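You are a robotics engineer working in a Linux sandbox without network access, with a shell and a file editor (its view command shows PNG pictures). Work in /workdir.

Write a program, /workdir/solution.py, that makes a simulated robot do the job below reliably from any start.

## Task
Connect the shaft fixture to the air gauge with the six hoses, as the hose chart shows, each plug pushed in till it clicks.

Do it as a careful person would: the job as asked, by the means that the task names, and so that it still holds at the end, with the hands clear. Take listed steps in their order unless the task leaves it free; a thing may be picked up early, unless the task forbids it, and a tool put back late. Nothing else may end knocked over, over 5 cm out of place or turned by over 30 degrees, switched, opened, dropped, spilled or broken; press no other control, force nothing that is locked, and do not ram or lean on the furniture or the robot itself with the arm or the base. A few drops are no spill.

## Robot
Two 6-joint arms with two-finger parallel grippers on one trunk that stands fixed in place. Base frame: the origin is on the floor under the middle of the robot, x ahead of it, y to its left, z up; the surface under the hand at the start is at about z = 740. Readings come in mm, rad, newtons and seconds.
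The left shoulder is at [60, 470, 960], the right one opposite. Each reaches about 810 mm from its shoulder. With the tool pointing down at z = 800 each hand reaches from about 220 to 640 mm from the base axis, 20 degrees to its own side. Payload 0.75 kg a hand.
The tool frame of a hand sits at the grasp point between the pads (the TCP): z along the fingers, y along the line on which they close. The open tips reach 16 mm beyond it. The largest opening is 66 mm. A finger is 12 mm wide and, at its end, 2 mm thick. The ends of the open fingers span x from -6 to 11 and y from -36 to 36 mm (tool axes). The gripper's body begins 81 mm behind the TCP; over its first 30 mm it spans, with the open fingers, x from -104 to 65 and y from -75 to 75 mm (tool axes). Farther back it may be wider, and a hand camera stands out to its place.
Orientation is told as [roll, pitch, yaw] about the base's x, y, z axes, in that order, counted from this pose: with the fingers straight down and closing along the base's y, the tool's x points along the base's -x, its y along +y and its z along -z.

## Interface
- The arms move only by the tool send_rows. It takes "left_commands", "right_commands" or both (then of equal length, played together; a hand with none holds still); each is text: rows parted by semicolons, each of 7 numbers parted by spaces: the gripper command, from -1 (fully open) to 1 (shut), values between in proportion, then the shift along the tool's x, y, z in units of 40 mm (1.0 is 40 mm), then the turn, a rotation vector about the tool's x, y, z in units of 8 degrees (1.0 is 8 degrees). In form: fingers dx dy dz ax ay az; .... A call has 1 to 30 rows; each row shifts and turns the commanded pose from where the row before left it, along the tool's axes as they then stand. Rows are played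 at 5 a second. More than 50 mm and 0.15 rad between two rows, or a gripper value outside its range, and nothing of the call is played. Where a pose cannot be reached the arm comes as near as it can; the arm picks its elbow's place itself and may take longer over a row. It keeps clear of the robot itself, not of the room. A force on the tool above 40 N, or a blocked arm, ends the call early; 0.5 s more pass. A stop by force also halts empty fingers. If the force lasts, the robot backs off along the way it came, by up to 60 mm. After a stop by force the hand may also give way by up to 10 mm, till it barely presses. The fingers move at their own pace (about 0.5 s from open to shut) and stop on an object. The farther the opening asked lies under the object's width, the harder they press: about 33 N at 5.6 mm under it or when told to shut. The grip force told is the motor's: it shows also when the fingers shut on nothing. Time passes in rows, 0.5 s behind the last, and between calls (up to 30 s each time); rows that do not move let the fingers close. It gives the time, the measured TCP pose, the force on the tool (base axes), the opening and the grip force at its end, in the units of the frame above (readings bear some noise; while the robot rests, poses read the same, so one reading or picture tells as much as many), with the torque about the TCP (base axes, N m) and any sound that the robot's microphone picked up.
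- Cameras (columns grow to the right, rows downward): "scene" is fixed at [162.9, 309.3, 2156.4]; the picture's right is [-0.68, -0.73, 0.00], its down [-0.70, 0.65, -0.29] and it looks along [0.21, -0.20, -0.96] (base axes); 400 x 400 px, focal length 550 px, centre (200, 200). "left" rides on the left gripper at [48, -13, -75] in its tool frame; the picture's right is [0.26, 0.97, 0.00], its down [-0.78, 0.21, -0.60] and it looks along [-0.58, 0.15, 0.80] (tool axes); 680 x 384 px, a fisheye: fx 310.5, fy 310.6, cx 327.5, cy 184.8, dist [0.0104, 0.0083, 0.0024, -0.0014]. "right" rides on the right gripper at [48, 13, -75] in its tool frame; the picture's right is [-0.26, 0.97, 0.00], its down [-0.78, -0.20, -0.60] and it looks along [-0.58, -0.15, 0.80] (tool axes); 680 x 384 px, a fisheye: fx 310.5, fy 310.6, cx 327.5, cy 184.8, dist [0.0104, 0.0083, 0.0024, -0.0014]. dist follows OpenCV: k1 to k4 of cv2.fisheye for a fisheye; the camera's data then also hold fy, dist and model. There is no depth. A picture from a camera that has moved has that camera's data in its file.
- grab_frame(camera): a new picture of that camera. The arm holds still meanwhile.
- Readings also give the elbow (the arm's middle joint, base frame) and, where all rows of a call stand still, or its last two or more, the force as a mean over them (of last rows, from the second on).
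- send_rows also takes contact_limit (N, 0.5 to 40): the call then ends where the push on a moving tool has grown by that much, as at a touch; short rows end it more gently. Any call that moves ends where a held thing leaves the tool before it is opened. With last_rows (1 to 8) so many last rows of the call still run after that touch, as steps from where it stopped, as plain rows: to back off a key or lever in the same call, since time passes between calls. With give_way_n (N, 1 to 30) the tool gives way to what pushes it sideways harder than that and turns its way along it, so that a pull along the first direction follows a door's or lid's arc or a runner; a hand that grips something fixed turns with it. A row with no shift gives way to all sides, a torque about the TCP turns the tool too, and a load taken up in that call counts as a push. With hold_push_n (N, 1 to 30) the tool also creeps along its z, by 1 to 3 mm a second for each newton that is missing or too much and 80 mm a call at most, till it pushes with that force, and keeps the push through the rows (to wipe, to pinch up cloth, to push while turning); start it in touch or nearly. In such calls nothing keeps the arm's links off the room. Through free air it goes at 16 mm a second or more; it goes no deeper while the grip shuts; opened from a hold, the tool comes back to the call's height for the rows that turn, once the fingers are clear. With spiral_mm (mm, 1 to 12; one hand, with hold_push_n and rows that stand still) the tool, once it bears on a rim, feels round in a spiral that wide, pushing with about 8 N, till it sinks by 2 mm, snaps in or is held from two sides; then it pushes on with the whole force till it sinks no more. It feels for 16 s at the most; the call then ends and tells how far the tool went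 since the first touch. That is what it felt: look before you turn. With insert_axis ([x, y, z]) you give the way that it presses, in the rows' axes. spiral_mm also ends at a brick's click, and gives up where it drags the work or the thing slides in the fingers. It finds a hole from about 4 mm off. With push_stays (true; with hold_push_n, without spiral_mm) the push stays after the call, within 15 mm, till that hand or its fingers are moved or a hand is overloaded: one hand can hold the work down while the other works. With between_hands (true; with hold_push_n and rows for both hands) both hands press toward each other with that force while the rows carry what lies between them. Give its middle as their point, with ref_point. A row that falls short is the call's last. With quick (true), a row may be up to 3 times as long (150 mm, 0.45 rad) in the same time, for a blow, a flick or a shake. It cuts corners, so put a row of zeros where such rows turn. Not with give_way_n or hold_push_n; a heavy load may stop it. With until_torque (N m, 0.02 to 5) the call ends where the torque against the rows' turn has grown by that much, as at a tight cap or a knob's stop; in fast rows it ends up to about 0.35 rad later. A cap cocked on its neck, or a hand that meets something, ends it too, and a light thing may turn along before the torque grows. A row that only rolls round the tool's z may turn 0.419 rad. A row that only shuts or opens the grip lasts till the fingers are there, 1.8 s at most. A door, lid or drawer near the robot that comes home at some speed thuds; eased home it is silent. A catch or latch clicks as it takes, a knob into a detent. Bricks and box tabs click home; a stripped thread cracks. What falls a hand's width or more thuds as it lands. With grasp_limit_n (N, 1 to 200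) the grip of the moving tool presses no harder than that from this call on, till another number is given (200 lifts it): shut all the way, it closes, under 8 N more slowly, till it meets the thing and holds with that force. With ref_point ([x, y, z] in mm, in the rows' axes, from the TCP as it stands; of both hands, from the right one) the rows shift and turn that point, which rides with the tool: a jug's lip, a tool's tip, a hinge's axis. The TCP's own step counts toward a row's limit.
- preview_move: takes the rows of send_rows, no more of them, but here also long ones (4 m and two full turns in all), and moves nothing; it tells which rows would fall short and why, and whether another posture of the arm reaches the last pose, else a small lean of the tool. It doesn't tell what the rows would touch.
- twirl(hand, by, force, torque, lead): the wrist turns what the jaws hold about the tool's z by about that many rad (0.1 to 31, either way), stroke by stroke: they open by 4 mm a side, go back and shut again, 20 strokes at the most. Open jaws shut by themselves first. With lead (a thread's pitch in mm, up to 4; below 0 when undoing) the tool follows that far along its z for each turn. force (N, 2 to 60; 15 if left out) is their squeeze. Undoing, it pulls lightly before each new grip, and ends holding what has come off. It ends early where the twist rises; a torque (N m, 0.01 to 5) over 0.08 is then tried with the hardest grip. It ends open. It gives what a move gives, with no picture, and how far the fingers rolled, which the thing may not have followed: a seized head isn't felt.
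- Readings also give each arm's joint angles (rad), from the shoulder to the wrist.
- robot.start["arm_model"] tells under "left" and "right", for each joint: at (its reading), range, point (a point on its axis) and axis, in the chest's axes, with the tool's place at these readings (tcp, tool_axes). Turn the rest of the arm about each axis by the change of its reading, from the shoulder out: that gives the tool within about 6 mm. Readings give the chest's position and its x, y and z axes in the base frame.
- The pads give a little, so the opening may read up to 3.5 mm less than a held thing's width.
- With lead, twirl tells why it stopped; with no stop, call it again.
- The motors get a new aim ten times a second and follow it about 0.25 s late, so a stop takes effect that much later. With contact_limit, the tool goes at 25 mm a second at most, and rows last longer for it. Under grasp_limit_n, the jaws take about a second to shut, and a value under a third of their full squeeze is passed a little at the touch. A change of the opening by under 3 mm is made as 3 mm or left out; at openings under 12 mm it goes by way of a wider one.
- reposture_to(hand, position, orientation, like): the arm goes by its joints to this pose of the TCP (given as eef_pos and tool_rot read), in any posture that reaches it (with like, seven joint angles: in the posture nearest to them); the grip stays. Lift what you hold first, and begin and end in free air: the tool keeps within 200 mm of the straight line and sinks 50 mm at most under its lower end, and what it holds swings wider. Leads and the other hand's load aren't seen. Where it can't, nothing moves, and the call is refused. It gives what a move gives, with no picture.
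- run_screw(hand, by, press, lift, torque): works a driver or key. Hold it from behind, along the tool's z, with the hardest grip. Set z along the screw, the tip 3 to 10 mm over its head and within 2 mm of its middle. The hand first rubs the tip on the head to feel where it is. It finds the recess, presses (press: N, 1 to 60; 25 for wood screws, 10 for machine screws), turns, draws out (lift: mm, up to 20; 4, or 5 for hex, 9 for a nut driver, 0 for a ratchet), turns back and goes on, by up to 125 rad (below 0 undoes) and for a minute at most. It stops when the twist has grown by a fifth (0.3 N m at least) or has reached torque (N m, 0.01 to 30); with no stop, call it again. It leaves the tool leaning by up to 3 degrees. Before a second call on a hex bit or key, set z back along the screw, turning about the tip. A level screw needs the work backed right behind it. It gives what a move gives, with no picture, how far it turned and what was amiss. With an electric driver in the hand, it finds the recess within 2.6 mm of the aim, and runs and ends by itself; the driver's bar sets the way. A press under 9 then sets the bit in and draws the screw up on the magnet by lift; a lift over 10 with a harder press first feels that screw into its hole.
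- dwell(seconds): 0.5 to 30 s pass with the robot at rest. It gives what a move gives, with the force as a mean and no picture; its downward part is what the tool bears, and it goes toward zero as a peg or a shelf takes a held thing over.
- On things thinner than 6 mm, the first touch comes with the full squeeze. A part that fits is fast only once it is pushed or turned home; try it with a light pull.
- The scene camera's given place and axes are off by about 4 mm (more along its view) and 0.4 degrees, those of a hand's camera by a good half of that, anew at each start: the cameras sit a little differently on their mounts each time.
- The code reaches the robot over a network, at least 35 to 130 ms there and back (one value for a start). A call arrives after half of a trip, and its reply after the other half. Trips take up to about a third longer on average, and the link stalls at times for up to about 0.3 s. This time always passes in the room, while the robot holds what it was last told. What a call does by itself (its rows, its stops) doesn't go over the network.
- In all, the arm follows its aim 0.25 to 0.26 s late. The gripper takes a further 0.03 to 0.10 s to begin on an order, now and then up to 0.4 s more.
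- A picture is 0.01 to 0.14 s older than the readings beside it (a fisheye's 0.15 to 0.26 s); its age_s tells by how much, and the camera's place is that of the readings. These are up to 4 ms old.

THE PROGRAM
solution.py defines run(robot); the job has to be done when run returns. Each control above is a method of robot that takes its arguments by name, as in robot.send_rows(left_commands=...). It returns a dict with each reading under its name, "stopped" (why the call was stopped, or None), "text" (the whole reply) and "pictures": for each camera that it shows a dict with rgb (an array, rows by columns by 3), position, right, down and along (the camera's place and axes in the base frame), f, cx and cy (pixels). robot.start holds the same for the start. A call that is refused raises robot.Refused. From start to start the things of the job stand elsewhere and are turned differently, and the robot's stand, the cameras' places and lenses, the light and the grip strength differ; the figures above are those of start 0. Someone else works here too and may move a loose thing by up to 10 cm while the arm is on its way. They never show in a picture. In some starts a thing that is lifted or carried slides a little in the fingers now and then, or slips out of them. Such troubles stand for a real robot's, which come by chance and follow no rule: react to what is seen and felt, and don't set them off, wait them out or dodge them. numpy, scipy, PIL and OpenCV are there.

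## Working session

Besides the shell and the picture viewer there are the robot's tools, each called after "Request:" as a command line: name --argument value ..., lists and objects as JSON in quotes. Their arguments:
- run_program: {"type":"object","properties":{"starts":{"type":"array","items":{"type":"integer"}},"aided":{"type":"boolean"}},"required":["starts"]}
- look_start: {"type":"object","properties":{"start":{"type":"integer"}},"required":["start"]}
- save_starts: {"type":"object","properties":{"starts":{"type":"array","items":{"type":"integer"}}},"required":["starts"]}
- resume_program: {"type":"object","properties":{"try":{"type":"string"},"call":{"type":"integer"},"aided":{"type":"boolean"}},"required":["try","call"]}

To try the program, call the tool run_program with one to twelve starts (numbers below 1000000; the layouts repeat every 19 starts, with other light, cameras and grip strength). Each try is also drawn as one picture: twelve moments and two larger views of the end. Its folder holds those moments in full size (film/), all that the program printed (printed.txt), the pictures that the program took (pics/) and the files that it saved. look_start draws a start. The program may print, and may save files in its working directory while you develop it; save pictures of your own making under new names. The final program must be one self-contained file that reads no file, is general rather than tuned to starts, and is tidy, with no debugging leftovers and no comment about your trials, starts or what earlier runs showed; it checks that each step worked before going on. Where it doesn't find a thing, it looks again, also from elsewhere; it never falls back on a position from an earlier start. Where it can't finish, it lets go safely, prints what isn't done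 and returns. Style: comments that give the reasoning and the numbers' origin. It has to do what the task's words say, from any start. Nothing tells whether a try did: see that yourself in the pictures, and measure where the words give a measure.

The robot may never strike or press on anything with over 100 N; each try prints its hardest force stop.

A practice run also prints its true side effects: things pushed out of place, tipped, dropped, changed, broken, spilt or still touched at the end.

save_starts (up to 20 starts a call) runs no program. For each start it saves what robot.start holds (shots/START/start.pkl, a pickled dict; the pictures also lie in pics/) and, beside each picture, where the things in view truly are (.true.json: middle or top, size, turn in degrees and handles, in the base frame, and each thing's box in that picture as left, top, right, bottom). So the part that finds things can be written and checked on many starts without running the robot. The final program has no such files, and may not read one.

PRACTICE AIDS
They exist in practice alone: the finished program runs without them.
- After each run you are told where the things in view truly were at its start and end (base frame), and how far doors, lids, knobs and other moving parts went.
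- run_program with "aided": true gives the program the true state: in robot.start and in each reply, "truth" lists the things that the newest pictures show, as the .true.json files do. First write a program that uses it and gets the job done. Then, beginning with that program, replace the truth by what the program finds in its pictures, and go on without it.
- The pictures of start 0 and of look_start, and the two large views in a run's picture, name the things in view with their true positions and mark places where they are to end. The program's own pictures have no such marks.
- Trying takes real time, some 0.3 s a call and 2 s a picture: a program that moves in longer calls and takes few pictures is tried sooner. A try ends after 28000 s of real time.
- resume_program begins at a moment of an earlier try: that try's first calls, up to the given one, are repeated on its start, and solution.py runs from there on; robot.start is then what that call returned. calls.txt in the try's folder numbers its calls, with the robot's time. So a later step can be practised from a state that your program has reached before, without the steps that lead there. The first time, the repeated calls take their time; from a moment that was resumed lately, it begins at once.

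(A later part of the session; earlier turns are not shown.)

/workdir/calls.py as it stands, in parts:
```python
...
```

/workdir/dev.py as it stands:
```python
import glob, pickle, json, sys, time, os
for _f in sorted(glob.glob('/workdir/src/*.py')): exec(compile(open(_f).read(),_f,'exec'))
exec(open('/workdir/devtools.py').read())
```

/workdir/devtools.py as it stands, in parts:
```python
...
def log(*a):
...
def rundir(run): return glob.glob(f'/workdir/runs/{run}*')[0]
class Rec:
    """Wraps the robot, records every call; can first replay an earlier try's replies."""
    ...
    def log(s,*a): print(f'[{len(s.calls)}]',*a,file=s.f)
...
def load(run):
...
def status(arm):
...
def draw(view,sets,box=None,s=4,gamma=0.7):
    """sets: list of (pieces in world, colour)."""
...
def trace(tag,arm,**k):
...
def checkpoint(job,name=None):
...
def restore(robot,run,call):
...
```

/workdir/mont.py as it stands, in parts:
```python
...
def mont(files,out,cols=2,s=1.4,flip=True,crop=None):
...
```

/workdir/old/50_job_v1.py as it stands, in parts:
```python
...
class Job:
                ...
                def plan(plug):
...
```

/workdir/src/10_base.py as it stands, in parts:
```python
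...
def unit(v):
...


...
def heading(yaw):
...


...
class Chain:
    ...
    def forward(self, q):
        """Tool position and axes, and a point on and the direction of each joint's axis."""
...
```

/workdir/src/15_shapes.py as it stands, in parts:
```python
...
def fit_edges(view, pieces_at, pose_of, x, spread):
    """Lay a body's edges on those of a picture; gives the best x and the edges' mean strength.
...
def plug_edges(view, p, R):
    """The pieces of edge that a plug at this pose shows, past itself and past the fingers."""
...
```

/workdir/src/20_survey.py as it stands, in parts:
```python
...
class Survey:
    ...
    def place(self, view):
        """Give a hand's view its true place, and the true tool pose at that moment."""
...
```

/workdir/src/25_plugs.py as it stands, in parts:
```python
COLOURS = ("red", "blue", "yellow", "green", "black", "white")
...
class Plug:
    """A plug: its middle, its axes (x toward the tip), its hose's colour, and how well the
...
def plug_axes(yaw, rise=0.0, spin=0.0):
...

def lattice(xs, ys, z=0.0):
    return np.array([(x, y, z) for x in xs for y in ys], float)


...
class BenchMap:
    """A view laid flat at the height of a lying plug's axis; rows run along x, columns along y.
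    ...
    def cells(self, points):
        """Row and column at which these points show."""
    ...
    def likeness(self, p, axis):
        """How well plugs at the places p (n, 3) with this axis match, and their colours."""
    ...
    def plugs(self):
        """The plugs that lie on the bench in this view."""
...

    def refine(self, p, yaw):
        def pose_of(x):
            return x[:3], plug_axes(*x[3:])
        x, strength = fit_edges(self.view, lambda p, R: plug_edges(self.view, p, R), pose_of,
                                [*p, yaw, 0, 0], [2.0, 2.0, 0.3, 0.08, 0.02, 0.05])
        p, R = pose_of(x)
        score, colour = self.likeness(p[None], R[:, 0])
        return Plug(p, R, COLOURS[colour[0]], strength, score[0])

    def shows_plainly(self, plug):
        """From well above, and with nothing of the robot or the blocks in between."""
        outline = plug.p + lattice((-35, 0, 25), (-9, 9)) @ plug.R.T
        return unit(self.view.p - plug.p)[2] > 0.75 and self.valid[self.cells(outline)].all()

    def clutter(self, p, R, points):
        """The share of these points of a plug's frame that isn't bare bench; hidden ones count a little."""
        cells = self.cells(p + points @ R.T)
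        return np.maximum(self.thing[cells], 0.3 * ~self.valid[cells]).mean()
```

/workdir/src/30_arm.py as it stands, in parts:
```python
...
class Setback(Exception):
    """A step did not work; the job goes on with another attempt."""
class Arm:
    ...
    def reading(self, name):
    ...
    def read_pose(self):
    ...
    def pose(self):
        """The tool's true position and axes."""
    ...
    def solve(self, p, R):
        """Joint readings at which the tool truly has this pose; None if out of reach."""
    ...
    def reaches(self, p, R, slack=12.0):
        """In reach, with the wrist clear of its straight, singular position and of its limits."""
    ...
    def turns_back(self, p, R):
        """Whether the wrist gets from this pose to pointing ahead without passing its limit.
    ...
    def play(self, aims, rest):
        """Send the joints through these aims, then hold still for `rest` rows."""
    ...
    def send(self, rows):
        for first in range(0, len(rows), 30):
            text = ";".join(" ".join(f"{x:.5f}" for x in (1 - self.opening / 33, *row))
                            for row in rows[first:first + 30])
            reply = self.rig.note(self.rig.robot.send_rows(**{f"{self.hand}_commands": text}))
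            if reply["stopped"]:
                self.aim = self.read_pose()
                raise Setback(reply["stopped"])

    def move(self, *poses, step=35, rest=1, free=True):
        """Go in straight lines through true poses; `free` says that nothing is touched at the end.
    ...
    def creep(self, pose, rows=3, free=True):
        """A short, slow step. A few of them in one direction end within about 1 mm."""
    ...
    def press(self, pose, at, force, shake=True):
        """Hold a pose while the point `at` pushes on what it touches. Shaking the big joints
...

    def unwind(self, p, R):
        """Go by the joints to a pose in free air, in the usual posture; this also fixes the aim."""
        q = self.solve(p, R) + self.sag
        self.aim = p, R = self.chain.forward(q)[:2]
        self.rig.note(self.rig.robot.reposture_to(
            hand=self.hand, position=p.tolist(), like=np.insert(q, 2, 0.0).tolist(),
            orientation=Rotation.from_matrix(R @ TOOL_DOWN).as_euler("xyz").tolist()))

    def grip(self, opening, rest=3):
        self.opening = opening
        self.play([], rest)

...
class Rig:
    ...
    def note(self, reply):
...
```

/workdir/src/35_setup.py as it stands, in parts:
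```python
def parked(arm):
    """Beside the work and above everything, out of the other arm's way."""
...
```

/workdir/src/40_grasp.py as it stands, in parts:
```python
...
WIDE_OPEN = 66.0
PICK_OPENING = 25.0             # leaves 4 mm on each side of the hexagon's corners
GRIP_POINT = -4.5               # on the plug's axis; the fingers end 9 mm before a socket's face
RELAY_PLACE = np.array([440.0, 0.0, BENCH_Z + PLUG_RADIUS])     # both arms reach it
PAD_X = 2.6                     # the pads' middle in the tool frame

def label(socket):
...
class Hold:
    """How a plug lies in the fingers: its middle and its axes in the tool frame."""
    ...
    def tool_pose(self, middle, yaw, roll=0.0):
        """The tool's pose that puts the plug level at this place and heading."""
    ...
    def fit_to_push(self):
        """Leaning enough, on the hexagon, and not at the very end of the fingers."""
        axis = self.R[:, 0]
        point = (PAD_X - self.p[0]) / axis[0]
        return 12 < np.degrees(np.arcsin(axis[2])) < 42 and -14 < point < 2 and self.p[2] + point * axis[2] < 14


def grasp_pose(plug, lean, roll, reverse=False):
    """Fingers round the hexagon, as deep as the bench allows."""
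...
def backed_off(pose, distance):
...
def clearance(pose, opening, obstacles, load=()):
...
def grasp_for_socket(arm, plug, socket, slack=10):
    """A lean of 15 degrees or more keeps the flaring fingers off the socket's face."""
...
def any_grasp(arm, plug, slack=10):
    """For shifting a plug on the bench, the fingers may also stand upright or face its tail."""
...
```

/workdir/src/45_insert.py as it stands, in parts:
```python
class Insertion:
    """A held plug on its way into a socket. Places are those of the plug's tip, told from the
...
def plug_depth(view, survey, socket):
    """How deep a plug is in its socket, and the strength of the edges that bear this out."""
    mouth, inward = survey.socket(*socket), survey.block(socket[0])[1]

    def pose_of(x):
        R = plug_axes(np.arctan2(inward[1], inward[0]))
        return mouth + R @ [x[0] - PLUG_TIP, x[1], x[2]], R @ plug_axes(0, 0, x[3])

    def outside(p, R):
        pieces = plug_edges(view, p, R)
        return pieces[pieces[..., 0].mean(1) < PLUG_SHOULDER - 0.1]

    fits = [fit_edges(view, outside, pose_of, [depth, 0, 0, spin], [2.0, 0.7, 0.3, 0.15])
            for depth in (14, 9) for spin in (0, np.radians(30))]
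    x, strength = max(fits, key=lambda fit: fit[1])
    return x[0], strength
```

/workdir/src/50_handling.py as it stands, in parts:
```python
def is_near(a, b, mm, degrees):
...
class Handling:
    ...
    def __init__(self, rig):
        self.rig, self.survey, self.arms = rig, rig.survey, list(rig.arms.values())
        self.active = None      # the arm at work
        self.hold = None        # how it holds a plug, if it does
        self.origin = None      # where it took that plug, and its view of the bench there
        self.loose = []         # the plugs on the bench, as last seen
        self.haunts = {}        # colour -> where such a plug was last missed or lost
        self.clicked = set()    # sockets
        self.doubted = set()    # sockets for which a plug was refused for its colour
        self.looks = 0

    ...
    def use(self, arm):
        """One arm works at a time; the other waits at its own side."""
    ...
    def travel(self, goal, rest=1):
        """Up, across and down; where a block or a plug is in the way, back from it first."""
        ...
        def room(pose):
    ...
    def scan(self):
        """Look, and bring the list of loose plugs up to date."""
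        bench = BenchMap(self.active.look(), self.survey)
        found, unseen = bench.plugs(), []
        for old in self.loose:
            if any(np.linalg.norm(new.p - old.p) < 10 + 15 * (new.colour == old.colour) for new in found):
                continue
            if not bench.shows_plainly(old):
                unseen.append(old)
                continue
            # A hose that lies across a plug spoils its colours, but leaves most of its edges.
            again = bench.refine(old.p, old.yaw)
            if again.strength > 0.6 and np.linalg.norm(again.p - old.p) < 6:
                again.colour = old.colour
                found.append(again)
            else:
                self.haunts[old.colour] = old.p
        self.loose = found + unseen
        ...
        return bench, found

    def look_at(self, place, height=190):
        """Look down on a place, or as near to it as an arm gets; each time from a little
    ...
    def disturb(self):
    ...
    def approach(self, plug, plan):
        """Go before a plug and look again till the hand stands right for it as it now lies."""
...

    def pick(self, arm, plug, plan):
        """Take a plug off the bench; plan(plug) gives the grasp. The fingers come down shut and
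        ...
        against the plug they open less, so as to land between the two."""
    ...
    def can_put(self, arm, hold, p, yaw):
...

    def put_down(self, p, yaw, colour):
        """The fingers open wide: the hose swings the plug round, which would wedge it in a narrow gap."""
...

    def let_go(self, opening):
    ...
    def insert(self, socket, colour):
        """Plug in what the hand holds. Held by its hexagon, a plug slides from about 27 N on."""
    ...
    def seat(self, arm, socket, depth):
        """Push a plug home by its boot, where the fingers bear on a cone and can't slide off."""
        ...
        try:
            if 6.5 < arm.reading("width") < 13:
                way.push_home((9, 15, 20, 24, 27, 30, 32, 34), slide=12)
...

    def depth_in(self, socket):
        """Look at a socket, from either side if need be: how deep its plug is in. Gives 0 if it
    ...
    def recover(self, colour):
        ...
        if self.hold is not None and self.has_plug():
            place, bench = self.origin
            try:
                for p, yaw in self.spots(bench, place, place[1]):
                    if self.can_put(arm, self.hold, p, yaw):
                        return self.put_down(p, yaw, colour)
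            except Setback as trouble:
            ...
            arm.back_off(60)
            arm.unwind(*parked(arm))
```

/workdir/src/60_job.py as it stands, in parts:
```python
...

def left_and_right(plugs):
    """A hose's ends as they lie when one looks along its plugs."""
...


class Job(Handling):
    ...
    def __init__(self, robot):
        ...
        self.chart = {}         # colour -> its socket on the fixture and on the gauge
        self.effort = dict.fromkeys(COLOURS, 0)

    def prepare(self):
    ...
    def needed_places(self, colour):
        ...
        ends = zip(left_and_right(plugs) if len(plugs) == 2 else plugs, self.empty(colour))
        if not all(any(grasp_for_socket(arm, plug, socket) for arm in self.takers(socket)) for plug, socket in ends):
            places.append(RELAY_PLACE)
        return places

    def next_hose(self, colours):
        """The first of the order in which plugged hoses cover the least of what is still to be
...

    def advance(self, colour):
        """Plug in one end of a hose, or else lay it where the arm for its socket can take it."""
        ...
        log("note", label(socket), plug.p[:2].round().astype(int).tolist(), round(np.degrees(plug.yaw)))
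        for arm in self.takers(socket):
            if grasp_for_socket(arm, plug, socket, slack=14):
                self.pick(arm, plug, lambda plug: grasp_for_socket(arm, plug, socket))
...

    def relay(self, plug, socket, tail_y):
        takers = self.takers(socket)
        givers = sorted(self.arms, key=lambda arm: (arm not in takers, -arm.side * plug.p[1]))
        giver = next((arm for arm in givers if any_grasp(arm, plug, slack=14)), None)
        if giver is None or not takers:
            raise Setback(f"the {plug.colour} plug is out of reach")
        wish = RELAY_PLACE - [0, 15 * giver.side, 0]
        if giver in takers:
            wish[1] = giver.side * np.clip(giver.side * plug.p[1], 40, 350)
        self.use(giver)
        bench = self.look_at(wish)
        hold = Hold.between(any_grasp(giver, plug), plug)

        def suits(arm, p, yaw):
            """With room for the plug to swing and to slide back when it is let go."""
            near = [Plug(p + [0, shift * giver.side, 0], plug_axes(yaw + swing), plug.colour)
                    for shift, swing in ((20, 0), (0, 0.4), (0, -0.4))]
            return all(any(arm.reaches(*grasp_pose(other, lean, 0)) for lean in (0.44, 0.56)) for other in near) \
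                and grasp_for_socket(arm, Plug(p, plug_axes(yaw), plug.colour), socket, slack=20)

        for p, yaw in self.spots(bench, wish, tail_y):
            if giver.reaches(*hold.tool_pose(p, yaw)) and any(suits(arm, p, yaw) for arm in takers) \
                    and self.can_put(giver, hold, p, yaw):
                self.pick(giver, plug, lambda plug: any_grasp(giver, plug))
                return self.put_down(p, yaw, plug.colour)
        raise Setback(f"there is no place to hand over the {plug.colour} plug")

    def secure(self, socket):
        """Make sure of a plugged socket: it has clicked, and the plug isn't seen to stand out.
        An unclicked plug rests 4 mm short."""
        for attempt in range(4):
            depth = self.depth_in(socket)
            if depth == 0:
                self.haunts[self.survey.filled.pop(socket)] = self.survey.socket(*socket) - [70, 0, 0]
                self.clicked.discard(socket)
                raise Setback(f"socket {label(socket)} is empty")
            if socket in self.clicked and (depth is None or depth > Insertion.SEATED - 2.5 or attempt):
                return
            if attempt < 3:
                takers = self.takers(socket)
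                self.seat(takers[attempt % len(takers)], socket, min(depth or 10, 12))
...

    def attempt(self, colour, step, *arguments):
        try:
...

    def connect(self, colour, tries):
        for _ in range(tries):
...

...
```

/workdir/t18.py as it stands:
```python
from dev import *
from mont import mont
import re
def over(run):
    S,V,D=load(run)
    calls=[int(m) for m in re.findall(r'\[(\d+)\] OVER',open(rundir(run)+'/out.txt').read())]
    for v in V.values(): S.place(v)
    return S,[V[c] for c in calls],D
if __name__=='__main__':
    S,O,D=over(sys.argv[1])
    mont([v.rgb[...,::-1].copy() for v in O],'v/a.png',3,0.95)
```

View /workdir/v/a.png

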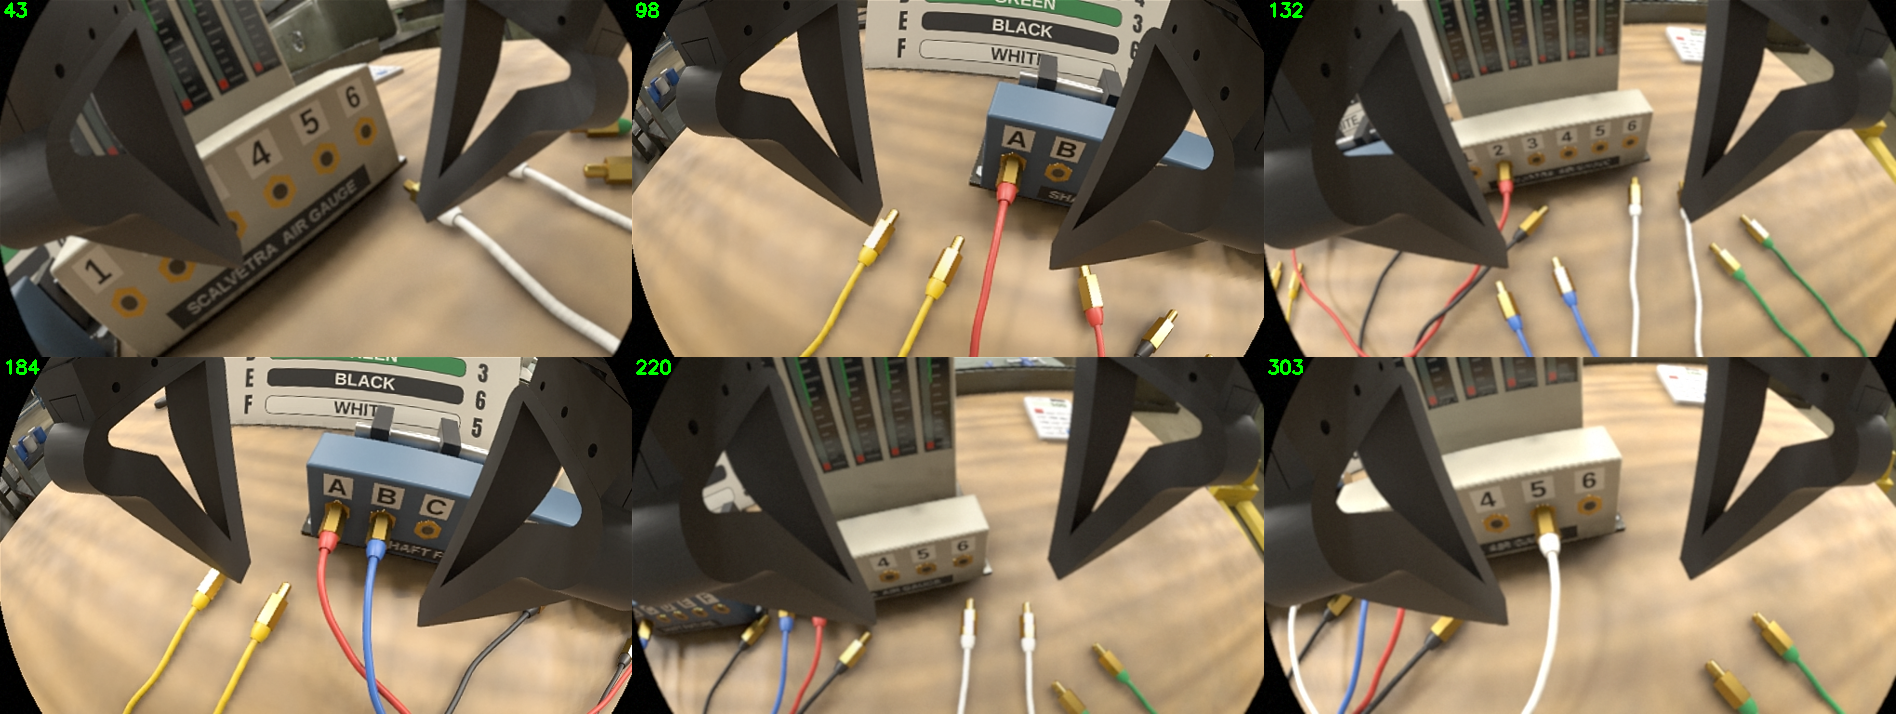

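```bash
cd /workdir && cat > solution.py <<'E'
import sys; sys.path.insert(0,'/workdir')
from dev import *
def run(robot):
    robot=Rec(robot); job=restore(robot,'022_start34',154); rig=job.rig; rig.readings=robot.start; arm=job.arms[1]; arm.opening=0; arm.aim=arm.read_pose()
    try:
        log(status(arm))
        log(robot.preview_move(right_commands='1 0 0 0 0 0 0').get('text')[:700])
        arm.play([],3); log('rest',status(arm),arm.read_pose()[0], arm.chain.forward(arm.q+arm.sag)[0])
        p,R=arm.pose(); arm.unwind(p,R); log('unwound',status(arm),rig.readings['text'][-300:])
        arm.play([],3); log('rest',status(arm))
        arm.move((p+[0,-20,15],R)); log('moved',status(arm),p+[0,-20,15])
    except Exception: log(traceback.format_exc())
E
python calls.py 022_start34 409 413 | cut -c1-260; grep -E "^\[(76|7[0-5]|6[0-9]|10[0-4]|9[0-9]|45[0-9]|46[01]|47[0-9]|480)\] (put|scan)" runs/022_start32/out.txt | cut -c1-170
```

```text
409 r 12 714.1 [481.5, -74.3, 761.0] [ -0. -24.   2.] [-2.0, -2.9, 8.5] [ 0.86  0.88  1.26 -0.45  0.76  1.1 ] 24.6  
410 r 2 715.0 [481.7, -73.8, 762.5] [ -0. -24.   2.] [-1.3, -0.8, 3.1] [ 0.86  0.88  1.26 -0.44  0.77  1.1 ] 24.6  
411 r 5 716.8 [481.7, -73.6, 762.5] [ -0. -24.   2.] [-2.6, -1.5, 2.4] [ 0.86  0.88  1.26 -0.44  0.77  1.1 ] 14.4  
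412 r 24 721.2 [448.4, -265.6, 823.6] [  0. -24.  -2.] [-1.6, -0.7, -0.2] [ 0.59  0.35  2.02 -0.54  0.48  1.06] 0.0 stopped in row 16 (right hand): the held thing left the tool; the commanded pose is now the measured one 
413 r 3 722.6 [449.0, -265.7, 824.0] [  0. -24.  -1.] [0.4, 0.1, 1.2] [ 0.59  0.35  2.02 -0.55  0.48  1.06] 24.9  
[61] scan [('whi', 443, -308, 28, 0.92), ('whi', 421, -256, 29, 0.91), ('bla', 473, 27, -3, 0.9), ('bla', 472, -30, -3, 0.86), ('red', 430, 133, -3, 0.82), ('blu', 430, -
[63] scan [('blu', 430, -197, -11, 0.93), ('blu', 441, -142, -11, 0.92), ('whi', 422, -256, 24, 0.9), ('bla', 471, -29, 0, 0.81), ('bla', 473, 27, 0, 0.74)]
[72] put r t=103 err=[-1.6  0.3  0.5] at=[410. -85. 747.] yaw=-50.4 F=[-5.0, -7.2, 1.9] w=14.4 
[76] scan [('bla', 472, -29, -1, 0.9), ('blu', 430, -82, -7, 0.86)]
[91] scan [('blu', 430, -82, -7, 0.94), ('blu', 430, -198, -27, 0.86)]
[100] put r t=154 err=[-3.4  2.1  0.1] at=[410.  -5. 747.] yaw=-13.5 F=[-4.0, -6.5, 3.9] w=14.4 
[104] scan [('blu', 412, -4, 11, 0.9), ('bla', 471, -30, 4, 0.84), ('red', 429, 77, -2, 0.82), ('red', 430, 133, -2, 0.78)]
[457] put l t=797 err=[-1.8  0.2  1.3] at=[390.  75. 747.] yaw=42.1 F=[-5.5, 6.8, 4.8] w=14.4 
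[461] scan [('yel', 398, 71, -28, 0.83)]
[476] put l t=828 err=[-0.8 -0.2  1.4] at=[400. -55. 747.] yaw=-22.9 F=[-6.0, 10.2, 2.9] w=14.4 
[480] scan [('yel', 393, -59, -66, 0.85)]
```

Request:
resume_program --try "022_start34" --call 168

```text
start 34: the program ran to its end; ended at 278 s after 5 calls; force stops 0; side effects: ag blue hose a is still touched; ag red hose is still touched; picture: runs/023_start34/film.png
truly, at the start (base frame, mm): red air hose middle [363.0, 134.0, 743.0]; red hose plug middle [489.0, 91.0, 747.0], turned 163.0 degrees; red hose plug middle [458.0, 44.0, 747.0], turned 152.0 degrees; blue air hose middle [305.0, -155.0, 743.0]; blue hose plug middle [437.0, -152.0, 747.0], turned 179.0 degrees; blue hose plug middle [426.0, -207.0, 747.0], turned 165.0 degrees; yellow air hose middle [421.0, 224.0, 743.0]; yellow hose plug middle [547.0, 260.0, 747.0], turned 180.0 degrees; yellow hose plug middle [552.0, 204.0, 747.0], turned -172.0 degrees; green air hose middle [339.0, -477.0, 743.0]; green hose plug middle [442.0, -394.0, 747.0], turned -145.0 degrees; green hose plug middle [467.0, -444.0, 747.0], turned -160.0 degrees; black air hose middle [341.0, -32.0, 743.0]; black hose plug middle [470.0, -3.0, 747.0], turned -171.0 degrees; black hose plug middle [470.0, -59.0, 747.0], turned 174.0 degrees; white air hose middle [351.0, -269.0, 743.0]
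truly, at the end (base frame, mm): red air hose middle [446.0, -36.0, 807.0]; red hose plug middle [524.0, 113.0, 785.0], turned 97.0 degrees; red hose plug middle [524.0, -178.0, 785.0], turned 93.0 degrees; blue air hose middle [321.0, -133.0, 759.0]; blue hose plug middle [457.0, -122.0, 800.0], turned 54.0 degrees; blue hose plug middle [426.0, -208.0, 747.0], turned -117.0 degrees; yellow air hose middle [421.0, 224.0, 743.0]; yellow hose plug middle [547.0, 260.0, 747.0], turned 179.0 degrees; yellow hose plug middle [552.0, 204.0, 747.0], turned -172.0 degrees; green air hose middle [339.0, -477.0, 743.0]; green hose plug middle [442.0, -394.0, 747.0], turned -145.0 degrees; green hose plug middle [467.0, -444.0, 747.0], turned -160.0 degrees; black air hose middle [341.0, -33.0, 743.0]; black hose plug middle [470.0, -3.0, 747.0], turned -178.0 degrees; black hose plug middle [470.0, -59.0, 747.0], turned 176.0 degrees; white air hose middle [351.0, -269.0, 743.0]
```

```bash
cd /workdir && cut -c1-420 runs/023_start34/out.txt; python - <<'E'
import cv2,glob
a=cv2.imread('/workdir/runs/023_start34/film.png'); print(a.shape); cv2.imwrite('/workdir/v/a.png',a[-400:,640:])
E
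```

```text
[0] r t=273.9 p=[457.3 -99.9 799.1] rpy=[ -3.5 -19.9   9. ] F=[8.8, 4.8, -4.2] w=14.4 stopped in row 11 (right hand): the arm was blocked; the commanded pose is now the measured one 
[1] every row is in reach
[2] rest r t=275.2 p=[ 459.  -104.7  798.5] rpy=[ -3.9 -19.9   8.6] F=[5.8, 8.1, -3.4] w=14.4   [ 457.6 -113.   797.3] [ 460.37 -107.9   811.6 ]
[3] unwound r t=275.9 p=[ 458.4 -104.5  798.6] rpy=[ -3.8 -19.8   8.3] F=[1.2, 1.4, -1.4] w=14.4   t_wrist_torque: [0.03, -0.07, 0.0]
right_width: 14.4
right_gripper_force: 32.8
right_joint angles: [0.833, 0.714, 0.0, 1.428, -0.367, 0.841, 0.946]
right_elbow: [222.0, -291.0, 1148.2]
chest position: [-0.1, -0.0, 960.0]
chest axes: [[1.0, 0.0, 0.0], [0.0, 1.0, 0.0], [0.0, 0.0, 1.0]]
stops so far: 1
[4] rest r t=277.1 p=[ 458.2 -104.4  798.6] rpy=[ -3.8 -19.8   8.3] F=[1.0, 1.1, -0.4] w=14.4  
[5] moved r t=278.1 p=[ 456.2 -121.5  810.7] rpy=[ -4.  -19.5   8.9] F=[4.9, 8.7, -3.9] w=14.4   [ 459.03 -124.7   813.54]
(1000, 1280, 3)
```

View /workdir/v/a.png

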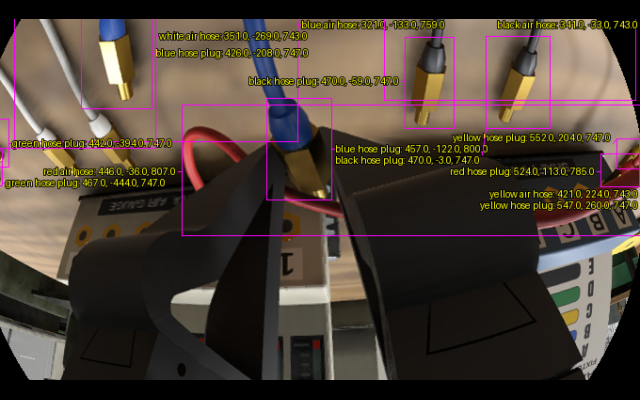

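```bash
cd /workdir && python - <<'E'
p='src/25_plugs.py'; s=open(p).read()
a=s.index('    def refine(self, p, yaw):'); b=s.index('    def shows_plainly')
s=s[:a]+'''    def refine(self, p, yaw):
        """Fit a plug's edges near a place. Most plugs lie flat; one whose hose rests on another
        hose stands on its nose."""
        def fit(rise, height, spread):
            def pose_of(x):
                return x[:3] + resting_height(x[4]) * UP, plug_axes(*x[3:])
            ray = p - self.view.p
            middle = p + ray * (BENCH_Z + resting_height(rise) + height - p[2]) / ray[2]
            x, strength = fit_edges(self.view, lambda p, R: plug_edges(self.view, p, R), pose_of,
                                    [*middle[:2], BENCH_Z + height, yaw, rise, 0], spread)
            middle, R = pose_of(x)
            score, colour = self.likeness(middle[None], R[:, 0])
            return Plug(middle, R, COLOURS[colour[0]], strength, score[0])

        flat = fit(0.0, 0.0, [2.0, 2.0, 0.3, 0.08, 0.02, 0.05])
        if flat.quality > 0.82:
            return flat
        tilted = max((fit(rise, height, [2.5, 2.5, 0.4, 0.12, 0.06, 0.25]) for rise, height in ((-0.15, 0), (-0.35, 0), (0, 6))),
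                     key=lambda plug: plug.quality)
        return tilted if tilted.quality > max(flat.quality + 0.05, 0.74) else flat

'''+s[b:]
s=s.replace('''def lattice(''','''def resting_height(rise):
    """Of a plug's middle, when it rests on its tip, its hexagon or its boot."""
    return max(r * np.cos(rise) - x * np.sin(rise) for x, r in ((25, 4), (11, 7), (-13, 7), (-25, 4)))


def lattice(''')
open(p,'w').write(s)
E
cat > t42.py <<'E'
from dev import *
from mont import mont
run=sys.argv[1]; S,V,D=load(run); ims=[]
job=pickle.load(open(f'{rundir(run)}/ck{sys.argv[2]}.pkl','rb'))
old=Plug(np.array([float(a) for a in sys.argv[3].split(',')[:2]]+[747]),plug_axes(np.radians(float(sys.argv[3].split(',')[2]))),'x')
for c in map(int,sys.argv[4:]):
    v=V[c]; t=time.time(); b=BenchMap(v,job.survey); F=b.plugs(); t=time.time()-t
    P=b.refine(old.p,old.yaw)
    f=lambda P:(P.colour,P.p.round(1).tolist(),round(np.degrees(P.yaw)),round(np.degrees(np.arcsin(P.R[2,0]))),round(float(P.strength),2),round(float(P.likeness),2))
    print(c,round(t,1),[f(Q) for Q in F if np.linalg.norm(Q.p-old.p)<30],'track',f(P))
    ims.append(draw(v,[(P.p+plug_edges(v,P.p,P.R)@P.R.T,(255,0,255))],None,2.5))
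mont(ims,'v/a.png',len(ims),1,flip=False)
E
python t42.py 022_start32 400 450,-109,-69 402 404 406 408 410; head -30 t22.py
```

```text
402 1.0 [('black', [449.9, -109.8, 747.2], -70, 0, 0.64, 0.76)] track ('black', [449.9, -109.7, 747.1], -70, -1, 0.64, 0.76)
404 0.4 [('black', [446.7, -105.3, 752.3], -62, -20, 0.68, 0.71)] track ('black', [446.4, -104.4, 753.0], -63, -21, 0.68, 0.61)
406 0.5 [('black', [448.3, -107.8, 746.9], -72, 0, 0.68, 0.76)] track ('black', [448.6, -108.1, 747.0], -72, 0, 0.68, 0.8)
408 0.4 [('black', [446.5, -104.5, 752.7], -63, -21, 0.68, 0.74)] track ('black', [446.5, -104.2, 753.1], -63, -21, 0.68, 0.75)
410 0.5 [('black', [447.0, -105.7, 752.1], -62, -21, 0.67, 0.73)] track ('black', [446.4, -104.5, 753.1], -62, -22, 0.67, 0.73)
from t18 import *
def truth(k):
    T=json.load(open(f'/workdir/shots/{k%19}/pics/000_scene.true.json'))['things']
    names={}
    for c in ('scene','left','right'):
        for t in json.load(open(f'/workdir/shots/{k%19}/pics/000_{c}.true.json'))['things']:
            if 'air hose' in t['name']: names[t['name'].split()[0]]=np.array(t['corners'])
    return [(c,p) for c,P in names.items() for p in P[np.argsort(-P[:,0])[:2]]]
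def tile(v,P,txt):
    c=v.project(P.p); a=draw(v,[(P.p+plug_edges(v,P.p,P.R)@P.R.T,(255,0,255))],(c[0]-45,c[1]-45,90,90),2,1); cv2.putText(a,txt,(1,12),0,.42,(255,255,255),1); return a
if __name__=='__main__':
  runs=[f'012_start{k}' for k in range(20,24)]+[f'013_start{k}' for k in range(24,32)]
  rows=[]; crops=[]
  for r in runs:
    S,O,D=over(r); T=truth(int(r.split('start')[1])); dets=[]
    for i,v in enumerate(O):
        B=v.B=BenchMap(v,S)
        for P in B.plugs(): P.i=i; P.cos=unit(v.p-P.p)[2]; P.d=np.linalg.norm(v.p-P.p); dets.append(P)
    # reference: cluster of strong detections
    good=[P for P in dets if P.quality>.76]
    ref=[]
    for c,p in T:
        cand=[P for P in good if P.colour==c and np.linalg.norm((P.p-23.5*P.R[:,0]-p)[:2])<27]
        if not cand: print(r,'no ref',c,p); continue
        ref.append(max(cand,key=lambda P:P.quality-P.d/2000))
    for P in dets:
        m=min(ref,key=lambda Q:np.linalg.norm(Q.p-P.p)); e=np.linalg.norm(m.p-P.p); ang=np.degrees(np.arccos(np.clip(m.R[:,0]@P.R[:,0],-1,1)))
        ok=e<7 and ang<20 and m.colour==P.colour
        if not ok or P.quality<.74: crops.append(tile(O[P.i],P,f'{r[-2:]}/{P.i} {"T" if ok else "F"} {P.colour[:3]} {P.score:.2f} {P.strength:.2f}'))
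        rows.append((ok,P.rough,P.score,P.strength,P.cos,P.d,e,ang,COLOURS.index(P.colour),int(r.split('start')[1]),P.i,*P.p[:2]))
```

View /workdir/v/a.png

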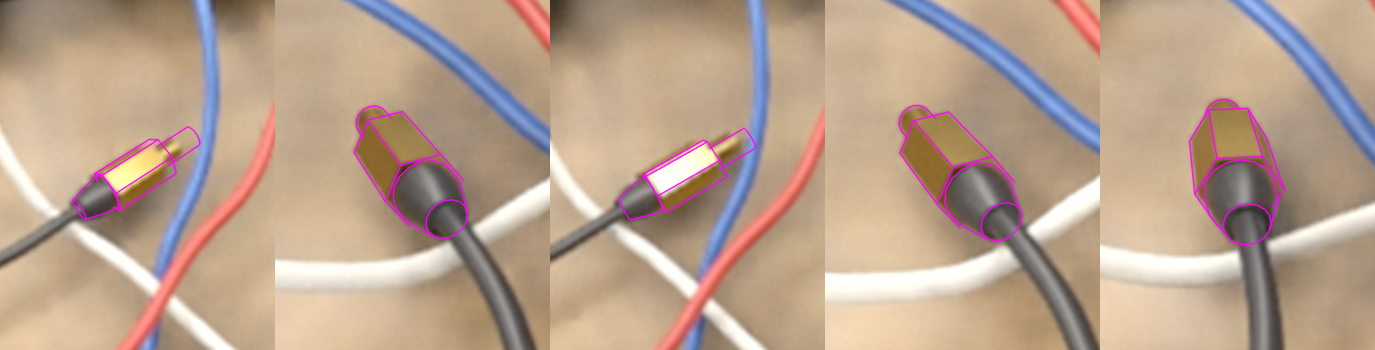

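```bash
cd /workdir && python - <<'E'
from dev import *
import re
for run in ('022_start32','022_start33','022_start34'):
    S,V,D=load(run); out=[]
    for c,v in V.items():
        if hasattr(v,'hold'):
            p,R=v.hold; h=Hold((p-v.tool_p)@v.tool_R,v.tool_R.T@R); ax=h.R[:,0]; pt=(PAD_X-h.p[0])/ax[0]
            out.append(f"{c}:{np.degrees(np.arcsin(ax[2])):.0f},{pt:.1f},{h.p[2]+pt*ax[2]:.1f}")
    print(' '.join(out))
E
grep -h "shut" runs/022*/out.txt | sed 's/.*err=\(\[[^]]*\]\).*/\1/' | tr -d '\n' | tr -s ' ' | cut -c1-1100
```

```text
124:26,-4.0,11.1 166:26,-4.0,11.6 203:16,-6.0,10.6 242:21,-6.0,11.1 274:25,-3.0,10.7 333:24,-8.6,12.4 365:25,-7.9,14.5 383:26,-5.7,12.3 493:25,-5.8,10.6 532:28,-5.0,9.9 547:34,-2.1,9.5 592:18,-5.4,10.8 631:25,-5.2,11.6
77:25,-3.5,11.5 112:35,-1.5,10.8 163:25,-4.3,11.5 198:24,-4.2,11.7 231:25,-4.1,11.0 248:24,-4.1,10.9 279:25,-4.4,12.1 396:25,-4.6,11.4 431:32,-4.1,9.3 462:15,-5.9,13.0 499:25,-5.1,11.5
74:25,-4.3,11.5 131:16,-3.4,13.1 220:24,-6.6,11.4 251:24,-3.8,11.5 284:25,-4.5,11.6 317:25,-2.1,11.8 357:25,-3.4,11.8 431:33,2.2,10.8 451:34,-3.6,9.1 503:25,-3.6,10.5 535:25,-5.2,11.1 573:26,-2.5,13.3 605:24,-3.5,11.4
[2.9 0.8 0.8][1.6 0.7 0.9][ 0. -1.9 1.3][ 0.1 -0.8 0.7][0.2 0.5 0.6][0.3 1.7 0.7][ 2.7 -2.1 0.1][ 2.5 -2.5 0.5][-2.1 2.3 1. ][-2.1 2.6 0.4][0.5 1.3 0.8][ 0.9 -0.2 -0.8][-1. -0.6 0.6][-0.5 -0.1 -0.9][-0.6 0.2 0.7][ 0.3 -0.7 0.6][ 1.9 -0.2 0.9][ 2. -1.3 1.1][2.2 1.8 1.3][ 2.2 -1.2 0.9][ 0.5 -0.7 0.9][0.5 0.3 0.8][2.4 0.5 1.1][0.4 1.3 1.2][ 1.1 -0.1 0.3][ 0.4 -0.3 0.5][0.5 3.5 1.1][ 2.3 -1.3 0.1][-0.2 0.4 1.1][1.5 1.1 0.2][0.5 0.8 0.3][ 0.9 -0.7 -0.5][1.6 1.6 0.4][ 0.6 -0.8 0.6][-0.6 -1. 0.1][0.3 0.2 0.8][1.8 1.1 0.9][2.5 1.8 1.1][ 1. -0.3 0.2][ 5.2 -1.2 6.2][-0. 2.3 0.7][1. 3.6 1. ][3.2 0.5 0.9][ 0.9 -1.6 0.8][ 1. -0.7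 0.1][3. 0.4 0.6][1.6 0.1 0.9]
```

```bash
cd /workdir && python - <<'E'
def sub(p,*pairs):
    s=open(p).read()
    for a,b in pairs:
        assert s.count(a)==1,(p,a,s.count(a))
        s=s.replace(a,b)
    open(p,'w').write(s)
def between(p,a,b,new):
    s=open(p).read(); i=s.index(a); j=s.index(b,i) if b else len(s); open(p,'w').write(s[:i]+new+s[j:])
open('ed.py','w').write('''def sub(p,*pairs):
    s=open(p).read()
    for a,b in pairs:
        assert s.count(a)==1,(p,a,s.count(a))
        s=s.replace(a,b)
    open(p,'w').write(s)
def between(p,a,b,new):
    s=open(p).read(); i=s.index(a); j=s.index(b,i) if b else len(s); open(p,'w').write(s[:i]+new+s[j:])
''')
sub('src/30_arm.py',('''                self.aim = self.read_pose()
                raise Setback(reply["stopped"])''','''                # The aim is now where the arm was before it sagged, which isn't told.
                self.set_aim(self.q)
                raise Setback(reply["stopped"])'''))
between('src/30_arm.py','    def unwind(self','    def grip(self','''    def set_aim(self, q):
        """Go by the joints; unlike rows, which only shift the aim, this sets it outright."""
        p, R = self.chain.forward(q + self.sag)[:2]
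        try:
            self.rig.note(self.rig.robot.reposture_to(
                hand=self.hand, position=p.tolist(), like=np.insert(q, 2, 0.0).tolist(),
                orientation=Rotation.from_matrix(R @ TOOL_DOWN).as_euler("xyz").tolist()))
            self.aim = self.read_pose() if self.rig.readings["stopped"] else (p, R)
        except self.rig.robot.Refused:
            log("note", "REFUSED")
            self.aim = self.read_pose()

''')
sub('src/25_plugs.py',('''    def shows_plainly(''','''    def follow_hose(self, plug):
        """Stretches of a plug's hose, from its boot on and past hoses that cross it: each as the
        length up to there, a point, and the heading toward the plug."""
        share = cv2.GaussianBlur(self.shares[..., COLOURS.index(plug.colour)] * self.valid, (0, 0), 2 / self.step)
        p, yaw, stretches = plug.p - 25 * plug.R[:, 0], plug.yaw, []
        for length in range(5, 181, 5):
            yaw += max(np.radians(np.arange(-24, 25, 3)), key=lambda bend: share[
                self.cells(p - np.outer([4, 8, 12, 16, 20], heading(yaw + bend)))].mean() - 0.15 * abs(bend))
            p = p - 5 * heading(yaw)
            if share[self.cells(p)] > 0.4:
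                stretches.append((length, p, yaw))
            elif length > 50 + (stretches[-1][0] if stretches else 0):
                break
        return stretches

    def shows_plainly('''))
sub('src/40_grasp.py',("RELAY_PLACE = np.array([440.0, 0.0, BENCH_Z + PLUG_RADIUS])     # both arms reach it\n",""),
 ("* axis[2] < 14\n","* axis[2] < 14.5\n"))
sub('src/45_insert.py',("for depth in (14, 9) for","for depth in (13, 8, 3) for"))
between('src/50_handling.py','    def pick(self','    def put_down(','''    def close_on(self, pose, crowded):
        """The fingers come down shut and open just over the thing, which sweeps aside hoses that
        hang there. Beside a hose that lies against it they open less, so as to land between the two."""
        arm = self.active
        arm.grip(2.0, rest=2)
        for attempt in range(3):
            arm.move(backed_off(pose, 39), step=15, free=not attempt)
            for distance in (30, 22):
                arm.creep(backed_off(pose, distance))
            trace("above", arm, err=arm.pose()[0] - backed_off(pose, 22)[0], crowded=int(crowded))
            if is_near(arm.pose(), backed_off(pose, 22), 1.7 if crowded else 2.2, 3):
                break
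        arm.grip(19.0 if crowded else PICK_OPENING)
        self.disturb()
        arm.creep(backed_off(pose, -1.0), rows=6, free=False)
        trace("down", arm, err=arm.pose()[0] - pose[0])
        if arm.pose()[0][2] > pose[0][2] + 2:
            arm.press(pose, pose[0], -4 * UP)
            arm.press(pose, pose[0], 0 * UP, shake=False)
            trace("pressed", arm, err=arm.pose()[0] - pose[0])
        before = arm.pose()
        arm.grip(0.0, rest=5)
        trace("shut", arm, err=arm.pose()[0] - pose[0])
        return (before[0] + arm.pose()[0]) / 2, arm.pose()[1]

    def drag(self, way, lengths):
        """Move just over the bench, by the first of these lengths for which there is room."""
        arm, obstacles = self.active, self.survey.obstacles()
        p, R = arm.pose()
        for length in lengths:
            poses = [(p + 6 * UP + share * length * way, R) for share in (0.2, 0.6, 1.0)]
            if all(arm.reaches(*pose, 5) and clearance(pose, PICK_OPENING, obstacles) > 2 for pose in poses):
                return arm.move(poses[0], poses[-1], step=12, rest=0, free=False)

    def pick(self, arm, plug, plan):
        """Take a plug off the bench; plan(plug) gives the grasp."""
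        self.use(arm)
        bench, plug, pose = self.approach(plug, plan)
        log("grasp", plug.p.round(1), round(np.degrees(plug.yaw)), round(np.degrees(np.arcsin(plug.R[2, 0]))), round(float(plug.quality), 2))
        self.origin, self.haunts[plug.colour] = (plug, bench), plug.p
        hold = Hold.between(self.close_on(pose, bench.is_crowded(plug)), plug)
        self.loose = [old for old in self.loose if old is not plug]
        if not self.has_plug():
            raise Setback(f"the fingers did not close on the {plug.colour} plug")
        # Shutting turns and shifts the plug till it lies flat in the middle between the pads.
        axis = unit(hold.R[:, 0] * [1, 0, 1])
        self.hold = Hold(hold.p * [1, 0, 1], np.c_[axis, [0, 1, 0], np.cross(axis, [0, 1, 0])])
        # Lifted at once, its nose would hook a hose that hangs over it.
        self.drag(-heading(plug.yaw), (40, 30))

    def has_plug(self):
        """A hexagon reads 12.8 mm across its flats and 14.6 across its corners."""
        return self.active.opening == 0 and 11.5 < self.active.reading("width") < 16

    def tug(self, plug):
        """Draw a plug that can't be gripped out by its hose."""
        bench = self.look_at(plug.p - 45 * heading(plug.yaw), height=220)
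        options = []
        for length, p, yaw in bench.follow_hose(plug):
            stretch = Plug(p - GRIP_POINT * heading(yaw), plug_axes(yaw), plug.colour)
            options.append((length + 100 * bench.is_crowded(stretch), stretch))
        for _, stretch in sorted(options, key=lambda option: option[0]):
            for arm in sorted(self.arms, key=lambda arm: -arm.side * stretch.p[1]):
                pose = any_grasp(arm, stretch, slack=14)
                if pose is None:
                    continue
                self.use(arm)
                self.travel(backed_off(pose, 55))
                log("note", "tug", stretch.p[:2].round().astype(int).tolist(), round(np.degrees(stretch.yaw)))
                self.close_on(pose, bench.is_crowded(stretch))
                if not 2 < arm.reading("width") < 11.5:
                    raise Setback(f"the fingers did not close on the {plug.colour} hose")
                self.drag(unit(-heading(stretch.yaw) - [0.6, 0, 0]), (70, 50, 30))
                return self.let_go(PICK_OPENING)
        raise Setback(f"the {plug.colour} hose is out of reach")

    def heading_to_put(self, arm, hold, p, yaw):
        """The nearest heading at which the arm can lay a plug down at p, or None."""
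        for twist in np.radians([0, 15, -15, 30, -30, 45, -45, 60, -60, 90, -90]):
            pose = hold.tool_pose(p, yaw + twist)
            if all(arm.reaches(*pose) for pose in (pose, backed_off(pose, self.LOOK_BACK))) and arm.turns_back(*pose) \\
                    and clearance(pose, WIDE_OPEN, self.survey.obstacles(), [hold.p + PLUG_TIP * hold.R[:, 0]]) > 8:
                return yaw + twist
        return None

''')
sub('src/25_plugs.py',('''        return np.maximum(self.thing[cells], 0.3 * ~self.valid[cells]).mean()''','''        return np.maximum(self.thing[cells], 0.3 * ~self.valid[cells]).mean()

    def is_crowded(self, plug):
        """Whether something lies where the open fingers would land."""
        return any(self.clutter(plug.p, plug.R, lattice(range(-12, 4, 3), side * np.array([12, 14, 16]))) > 0.35
                   for side in (-1, 1))

    def spots(self, wish, heading_at, drawback=lambda p, yaw: 0):
        """Places for a plug round a wished one, with their headings: the barest first."""
        around, spots = lattice(range(-40, 36, 5), range(-25, 26, 5)), []
        for p in lattice(*[range(-100, 101, 10)] * 2) + [*wish[:2], BENCH_Z + PLUG_RADIUS]:
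            yaw = heading_at(p)
            cost = 60 * self.clutter(p, plug_axes(yaw), around) + np.linalg.norm((p - wish)[:2]) / 50
            spots.append((cost + drawback(p, yaw), p, yaw))
        return [spot[1:] for spot in sorted(spots, key=lambda spot: spot[0])]'''))
sub('src/50_handling.py',('''            place, bench = self.origin
            try:
                for p, yaw in self.spots(bench, place, place[1]):
                    if self.can_put(arm, self.hold, p, yaw):
                        return self.put_down(p, yaw, colour)''','''            plug, bench = self.origin
            try:
                for p, yaw in bench.spots(plug.p, lambda p: np.clip(plug.yaw, -0.7, 0.7)):
                    yaw = self.heading_to_put(arm, self.hold, p, yaw)
                    if yaw is not None:
                        return self.put_down(p, yaw, colour)'''),
 ("arm.unwind(*parked(arm))","arm.set_aim(arm.solve(*parked(arm)))"),
 ('if 6.5 < arm.reading("width") < 13:','if 6.5 < arm.reading("width") < 16:'),
 ("np.linalg.norm(again.p - old.p) < 6","np.linalg.norm(again.p - old.p) < 10"),
 ("# where it took that plug, and its view of the bench there","# that plug as it lay, and the view of the bench there"))
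sub('src/60_job.py',("arm.unwind(*parked(arm))","arm.set_aim(arm.solve(*parked(arm)))"),
('''        if not all(any(grasp_for_socket(arm, plug, socket) for arm in self.takers(socket)) for plug, socket in ends):
            places.append(RELAY_PLACE)
        return places''','''        return places + [relay_place(np.sign(plug.p[1] - self.survey.socket(*socket)[1])) for plug, socket in ends
                         if not any(grasp_for_socket(arm, plug, socket) for arm in self.takers(socket))]'''),
('''def left_and_right(''','''def relay_place(side):
    """Where the arm of this side hands a plug over: both reach it, the taker with some to spare."""
    return np.array([425.0, -35.0 * side, BENCH_Z + PLUG_RADIUS])


def left_and_right('''),
("        self.effort = dict.fromkeys(COLOURS, 0)\n",""),
("    def advance(self, colour):","    def advance(self, colour, stuck):"),
('''        for arm in self.takers(socket):
            if grasp_for_socket(arm, plug, socket, slack=14):''','''        if stuck:
            return self.tug(plug)
        for arm in self.takers(socket):
            if grasp_for_socket(arm, plug, socket, slack=16):'''))
between('src/60_job.py','    def relay(self','    def attempt(','''    def relay(self, plug, socket, tail_y):
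        takers = self.takers(socket)
        givers = sorted(self.arms, key=lambda arm: (arm not in takers, -arm.side * plug.p[1]))
        giver = next((arm for arm in givers if any_grasp(arm, plug, slack=16)), None)
        if giver is None:
            return self.tug(plug)
        wish = relay_place(giver.side)
        if giver in takers:
            wish[1] = giver.side * np.clip(giver.side * plug.p[1], 40, 350)
        self.use(giver)
        bench = self.look_at(wish + [0, 30 * giver.side, 0], height=240)
        hold = Hold.between(any_grasp(giver, plug), plug)

        def heading_at(p):
            """Once let go, a plug swings to point away from its hose's other end: by about
            13 degrees for each 100 mm between them, give or take 25."""
            return np.clip(0.0022 * (p[1] - tail_y), -0.7, 0.7)

        def risk(p, yaw):
            settled = [Plug(p + [0, shift * giver.side, 0], plug_axes(yaw + swing), plug.colour)
                       for shift, swing in ((0, 0), (20, 0), (0, 0.4), (0, -0.4))]
            return 1.5 * sum(not any(arm.reaches(*grasp_pose(other, lean, 0), 18) for arm in takers for lean in (0.33, 0.5))
                             for other in settled)

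        for p, yaw in bench.spots(wish, heading_at, risk):
            laid = self.heading_to_put(giver, hold, p, yaw)
            if laid is not None and any(grasp_for_socket(arm, Plug(p, plug_axes(yaw), plug.colour), socket, 20) for arm in takers):
                self.pick(giver, plug, lambda plug: any_grasp(giver, plug))
                return self.put_down(p, laid, plug.colour)
        raise Setback(f"there is no place to hand over the {plug.colour} plug")

    def secure(self, socket):
        """Make sure of a plugged socket. A plug that hasn't clicked rests only 2 to 4 mm short,
        too little to be sure of in a picture; so it has to have clicked, and to be seen in place."""
        for attempt in range(4):
            depth = self.depth_in(socket)
            if depth == 0:
                self.haunts[self.survey.filled.pop(socket)] = self.survey.socket(*socket) - [70, 0, 0]
                self.clicked.discard(socket)
                raise Setback(f"socket {label(socket)} is empty")
            if socket in self.clicked and (depth is None or depth > Insertion.SEATED - 5.5 or attempt):
                return
            if attempt < 3:
                takers = self.takers(socket)
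                self.seat(takers[attempt % len(takers)], socket, min(depth or 10, 10.5))
        raise Setback(f"the plug in socket {label(socket)} does not click")

''')
between('src/60_job.py','    def connect(self',None,'''    def connect(self, colour):
        """Plug in both ends of a hose; after two setbacks in a row, shift the plug by its hose."""
        setbacks = 0
        for _ in range(10):
            empty = self.empty(colour)
            if not empty:
                return
            log("=====", colour)
            checkpoint(self)
            setbacks = 0 if self.attempt(colour, self.advance, colour, setbacks % 3 == 2) else setbacks + 1
            for socket in empty:
                if socket in self.survey.filled:
                    self.attempt(colour, self.secure, socket)

    def undone(self):
        return [socket for sockets in self.chart.values() for socket in sockets if socket not in self.clicked]

    def work(self):
        """All hoses, then a look at all sockets, since later work may have pulled a plug out."""
        for _ in range(3):
            todo = [colour for colour in self.chart if self.empty(colour)]
            while todo:
                colour = self.next_hose(todo)
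                self.connect(colour)
                todo.remove(colour)
            log("=====", "check")
            checkpoint(self)
            for socket, colour in sorted(self.survey.filled.items()):
                self.attempt(colour, self.secure, socket)
            if not self.undone():
                return
''')
E
cat > t43.py <<'E'
from dev import *
from mont import mont
ims=[]
for run,ck,calls in (('022_start33',303,(305,307,311)),('022_start32',400,(402,406)),('022_start34',413,(415,))):
    S,V,D=load(run); job=pickle.load(open(f'{rundir(run)}/ck{ck}.pkl','rb'))
    for c in calls:
        c=min(V,key=lambda k:abs(k-c)); v=V[c]; b=BenchMap(v,job.survey); sets=[]
        for P in b.plugs():
            T=b.follow_hose(P)
            if T: sets.append((np.array([[p,p+4*heading(y)] for _,p,y in T]),(255,0,255)))
        ims.append(draw(v,sets or [(None,None)],(100,0,480,330),1.3))
mont(ims,'v/a.png',3,1,flip=False)
E
python t43.py
```

```text
(no output)
```

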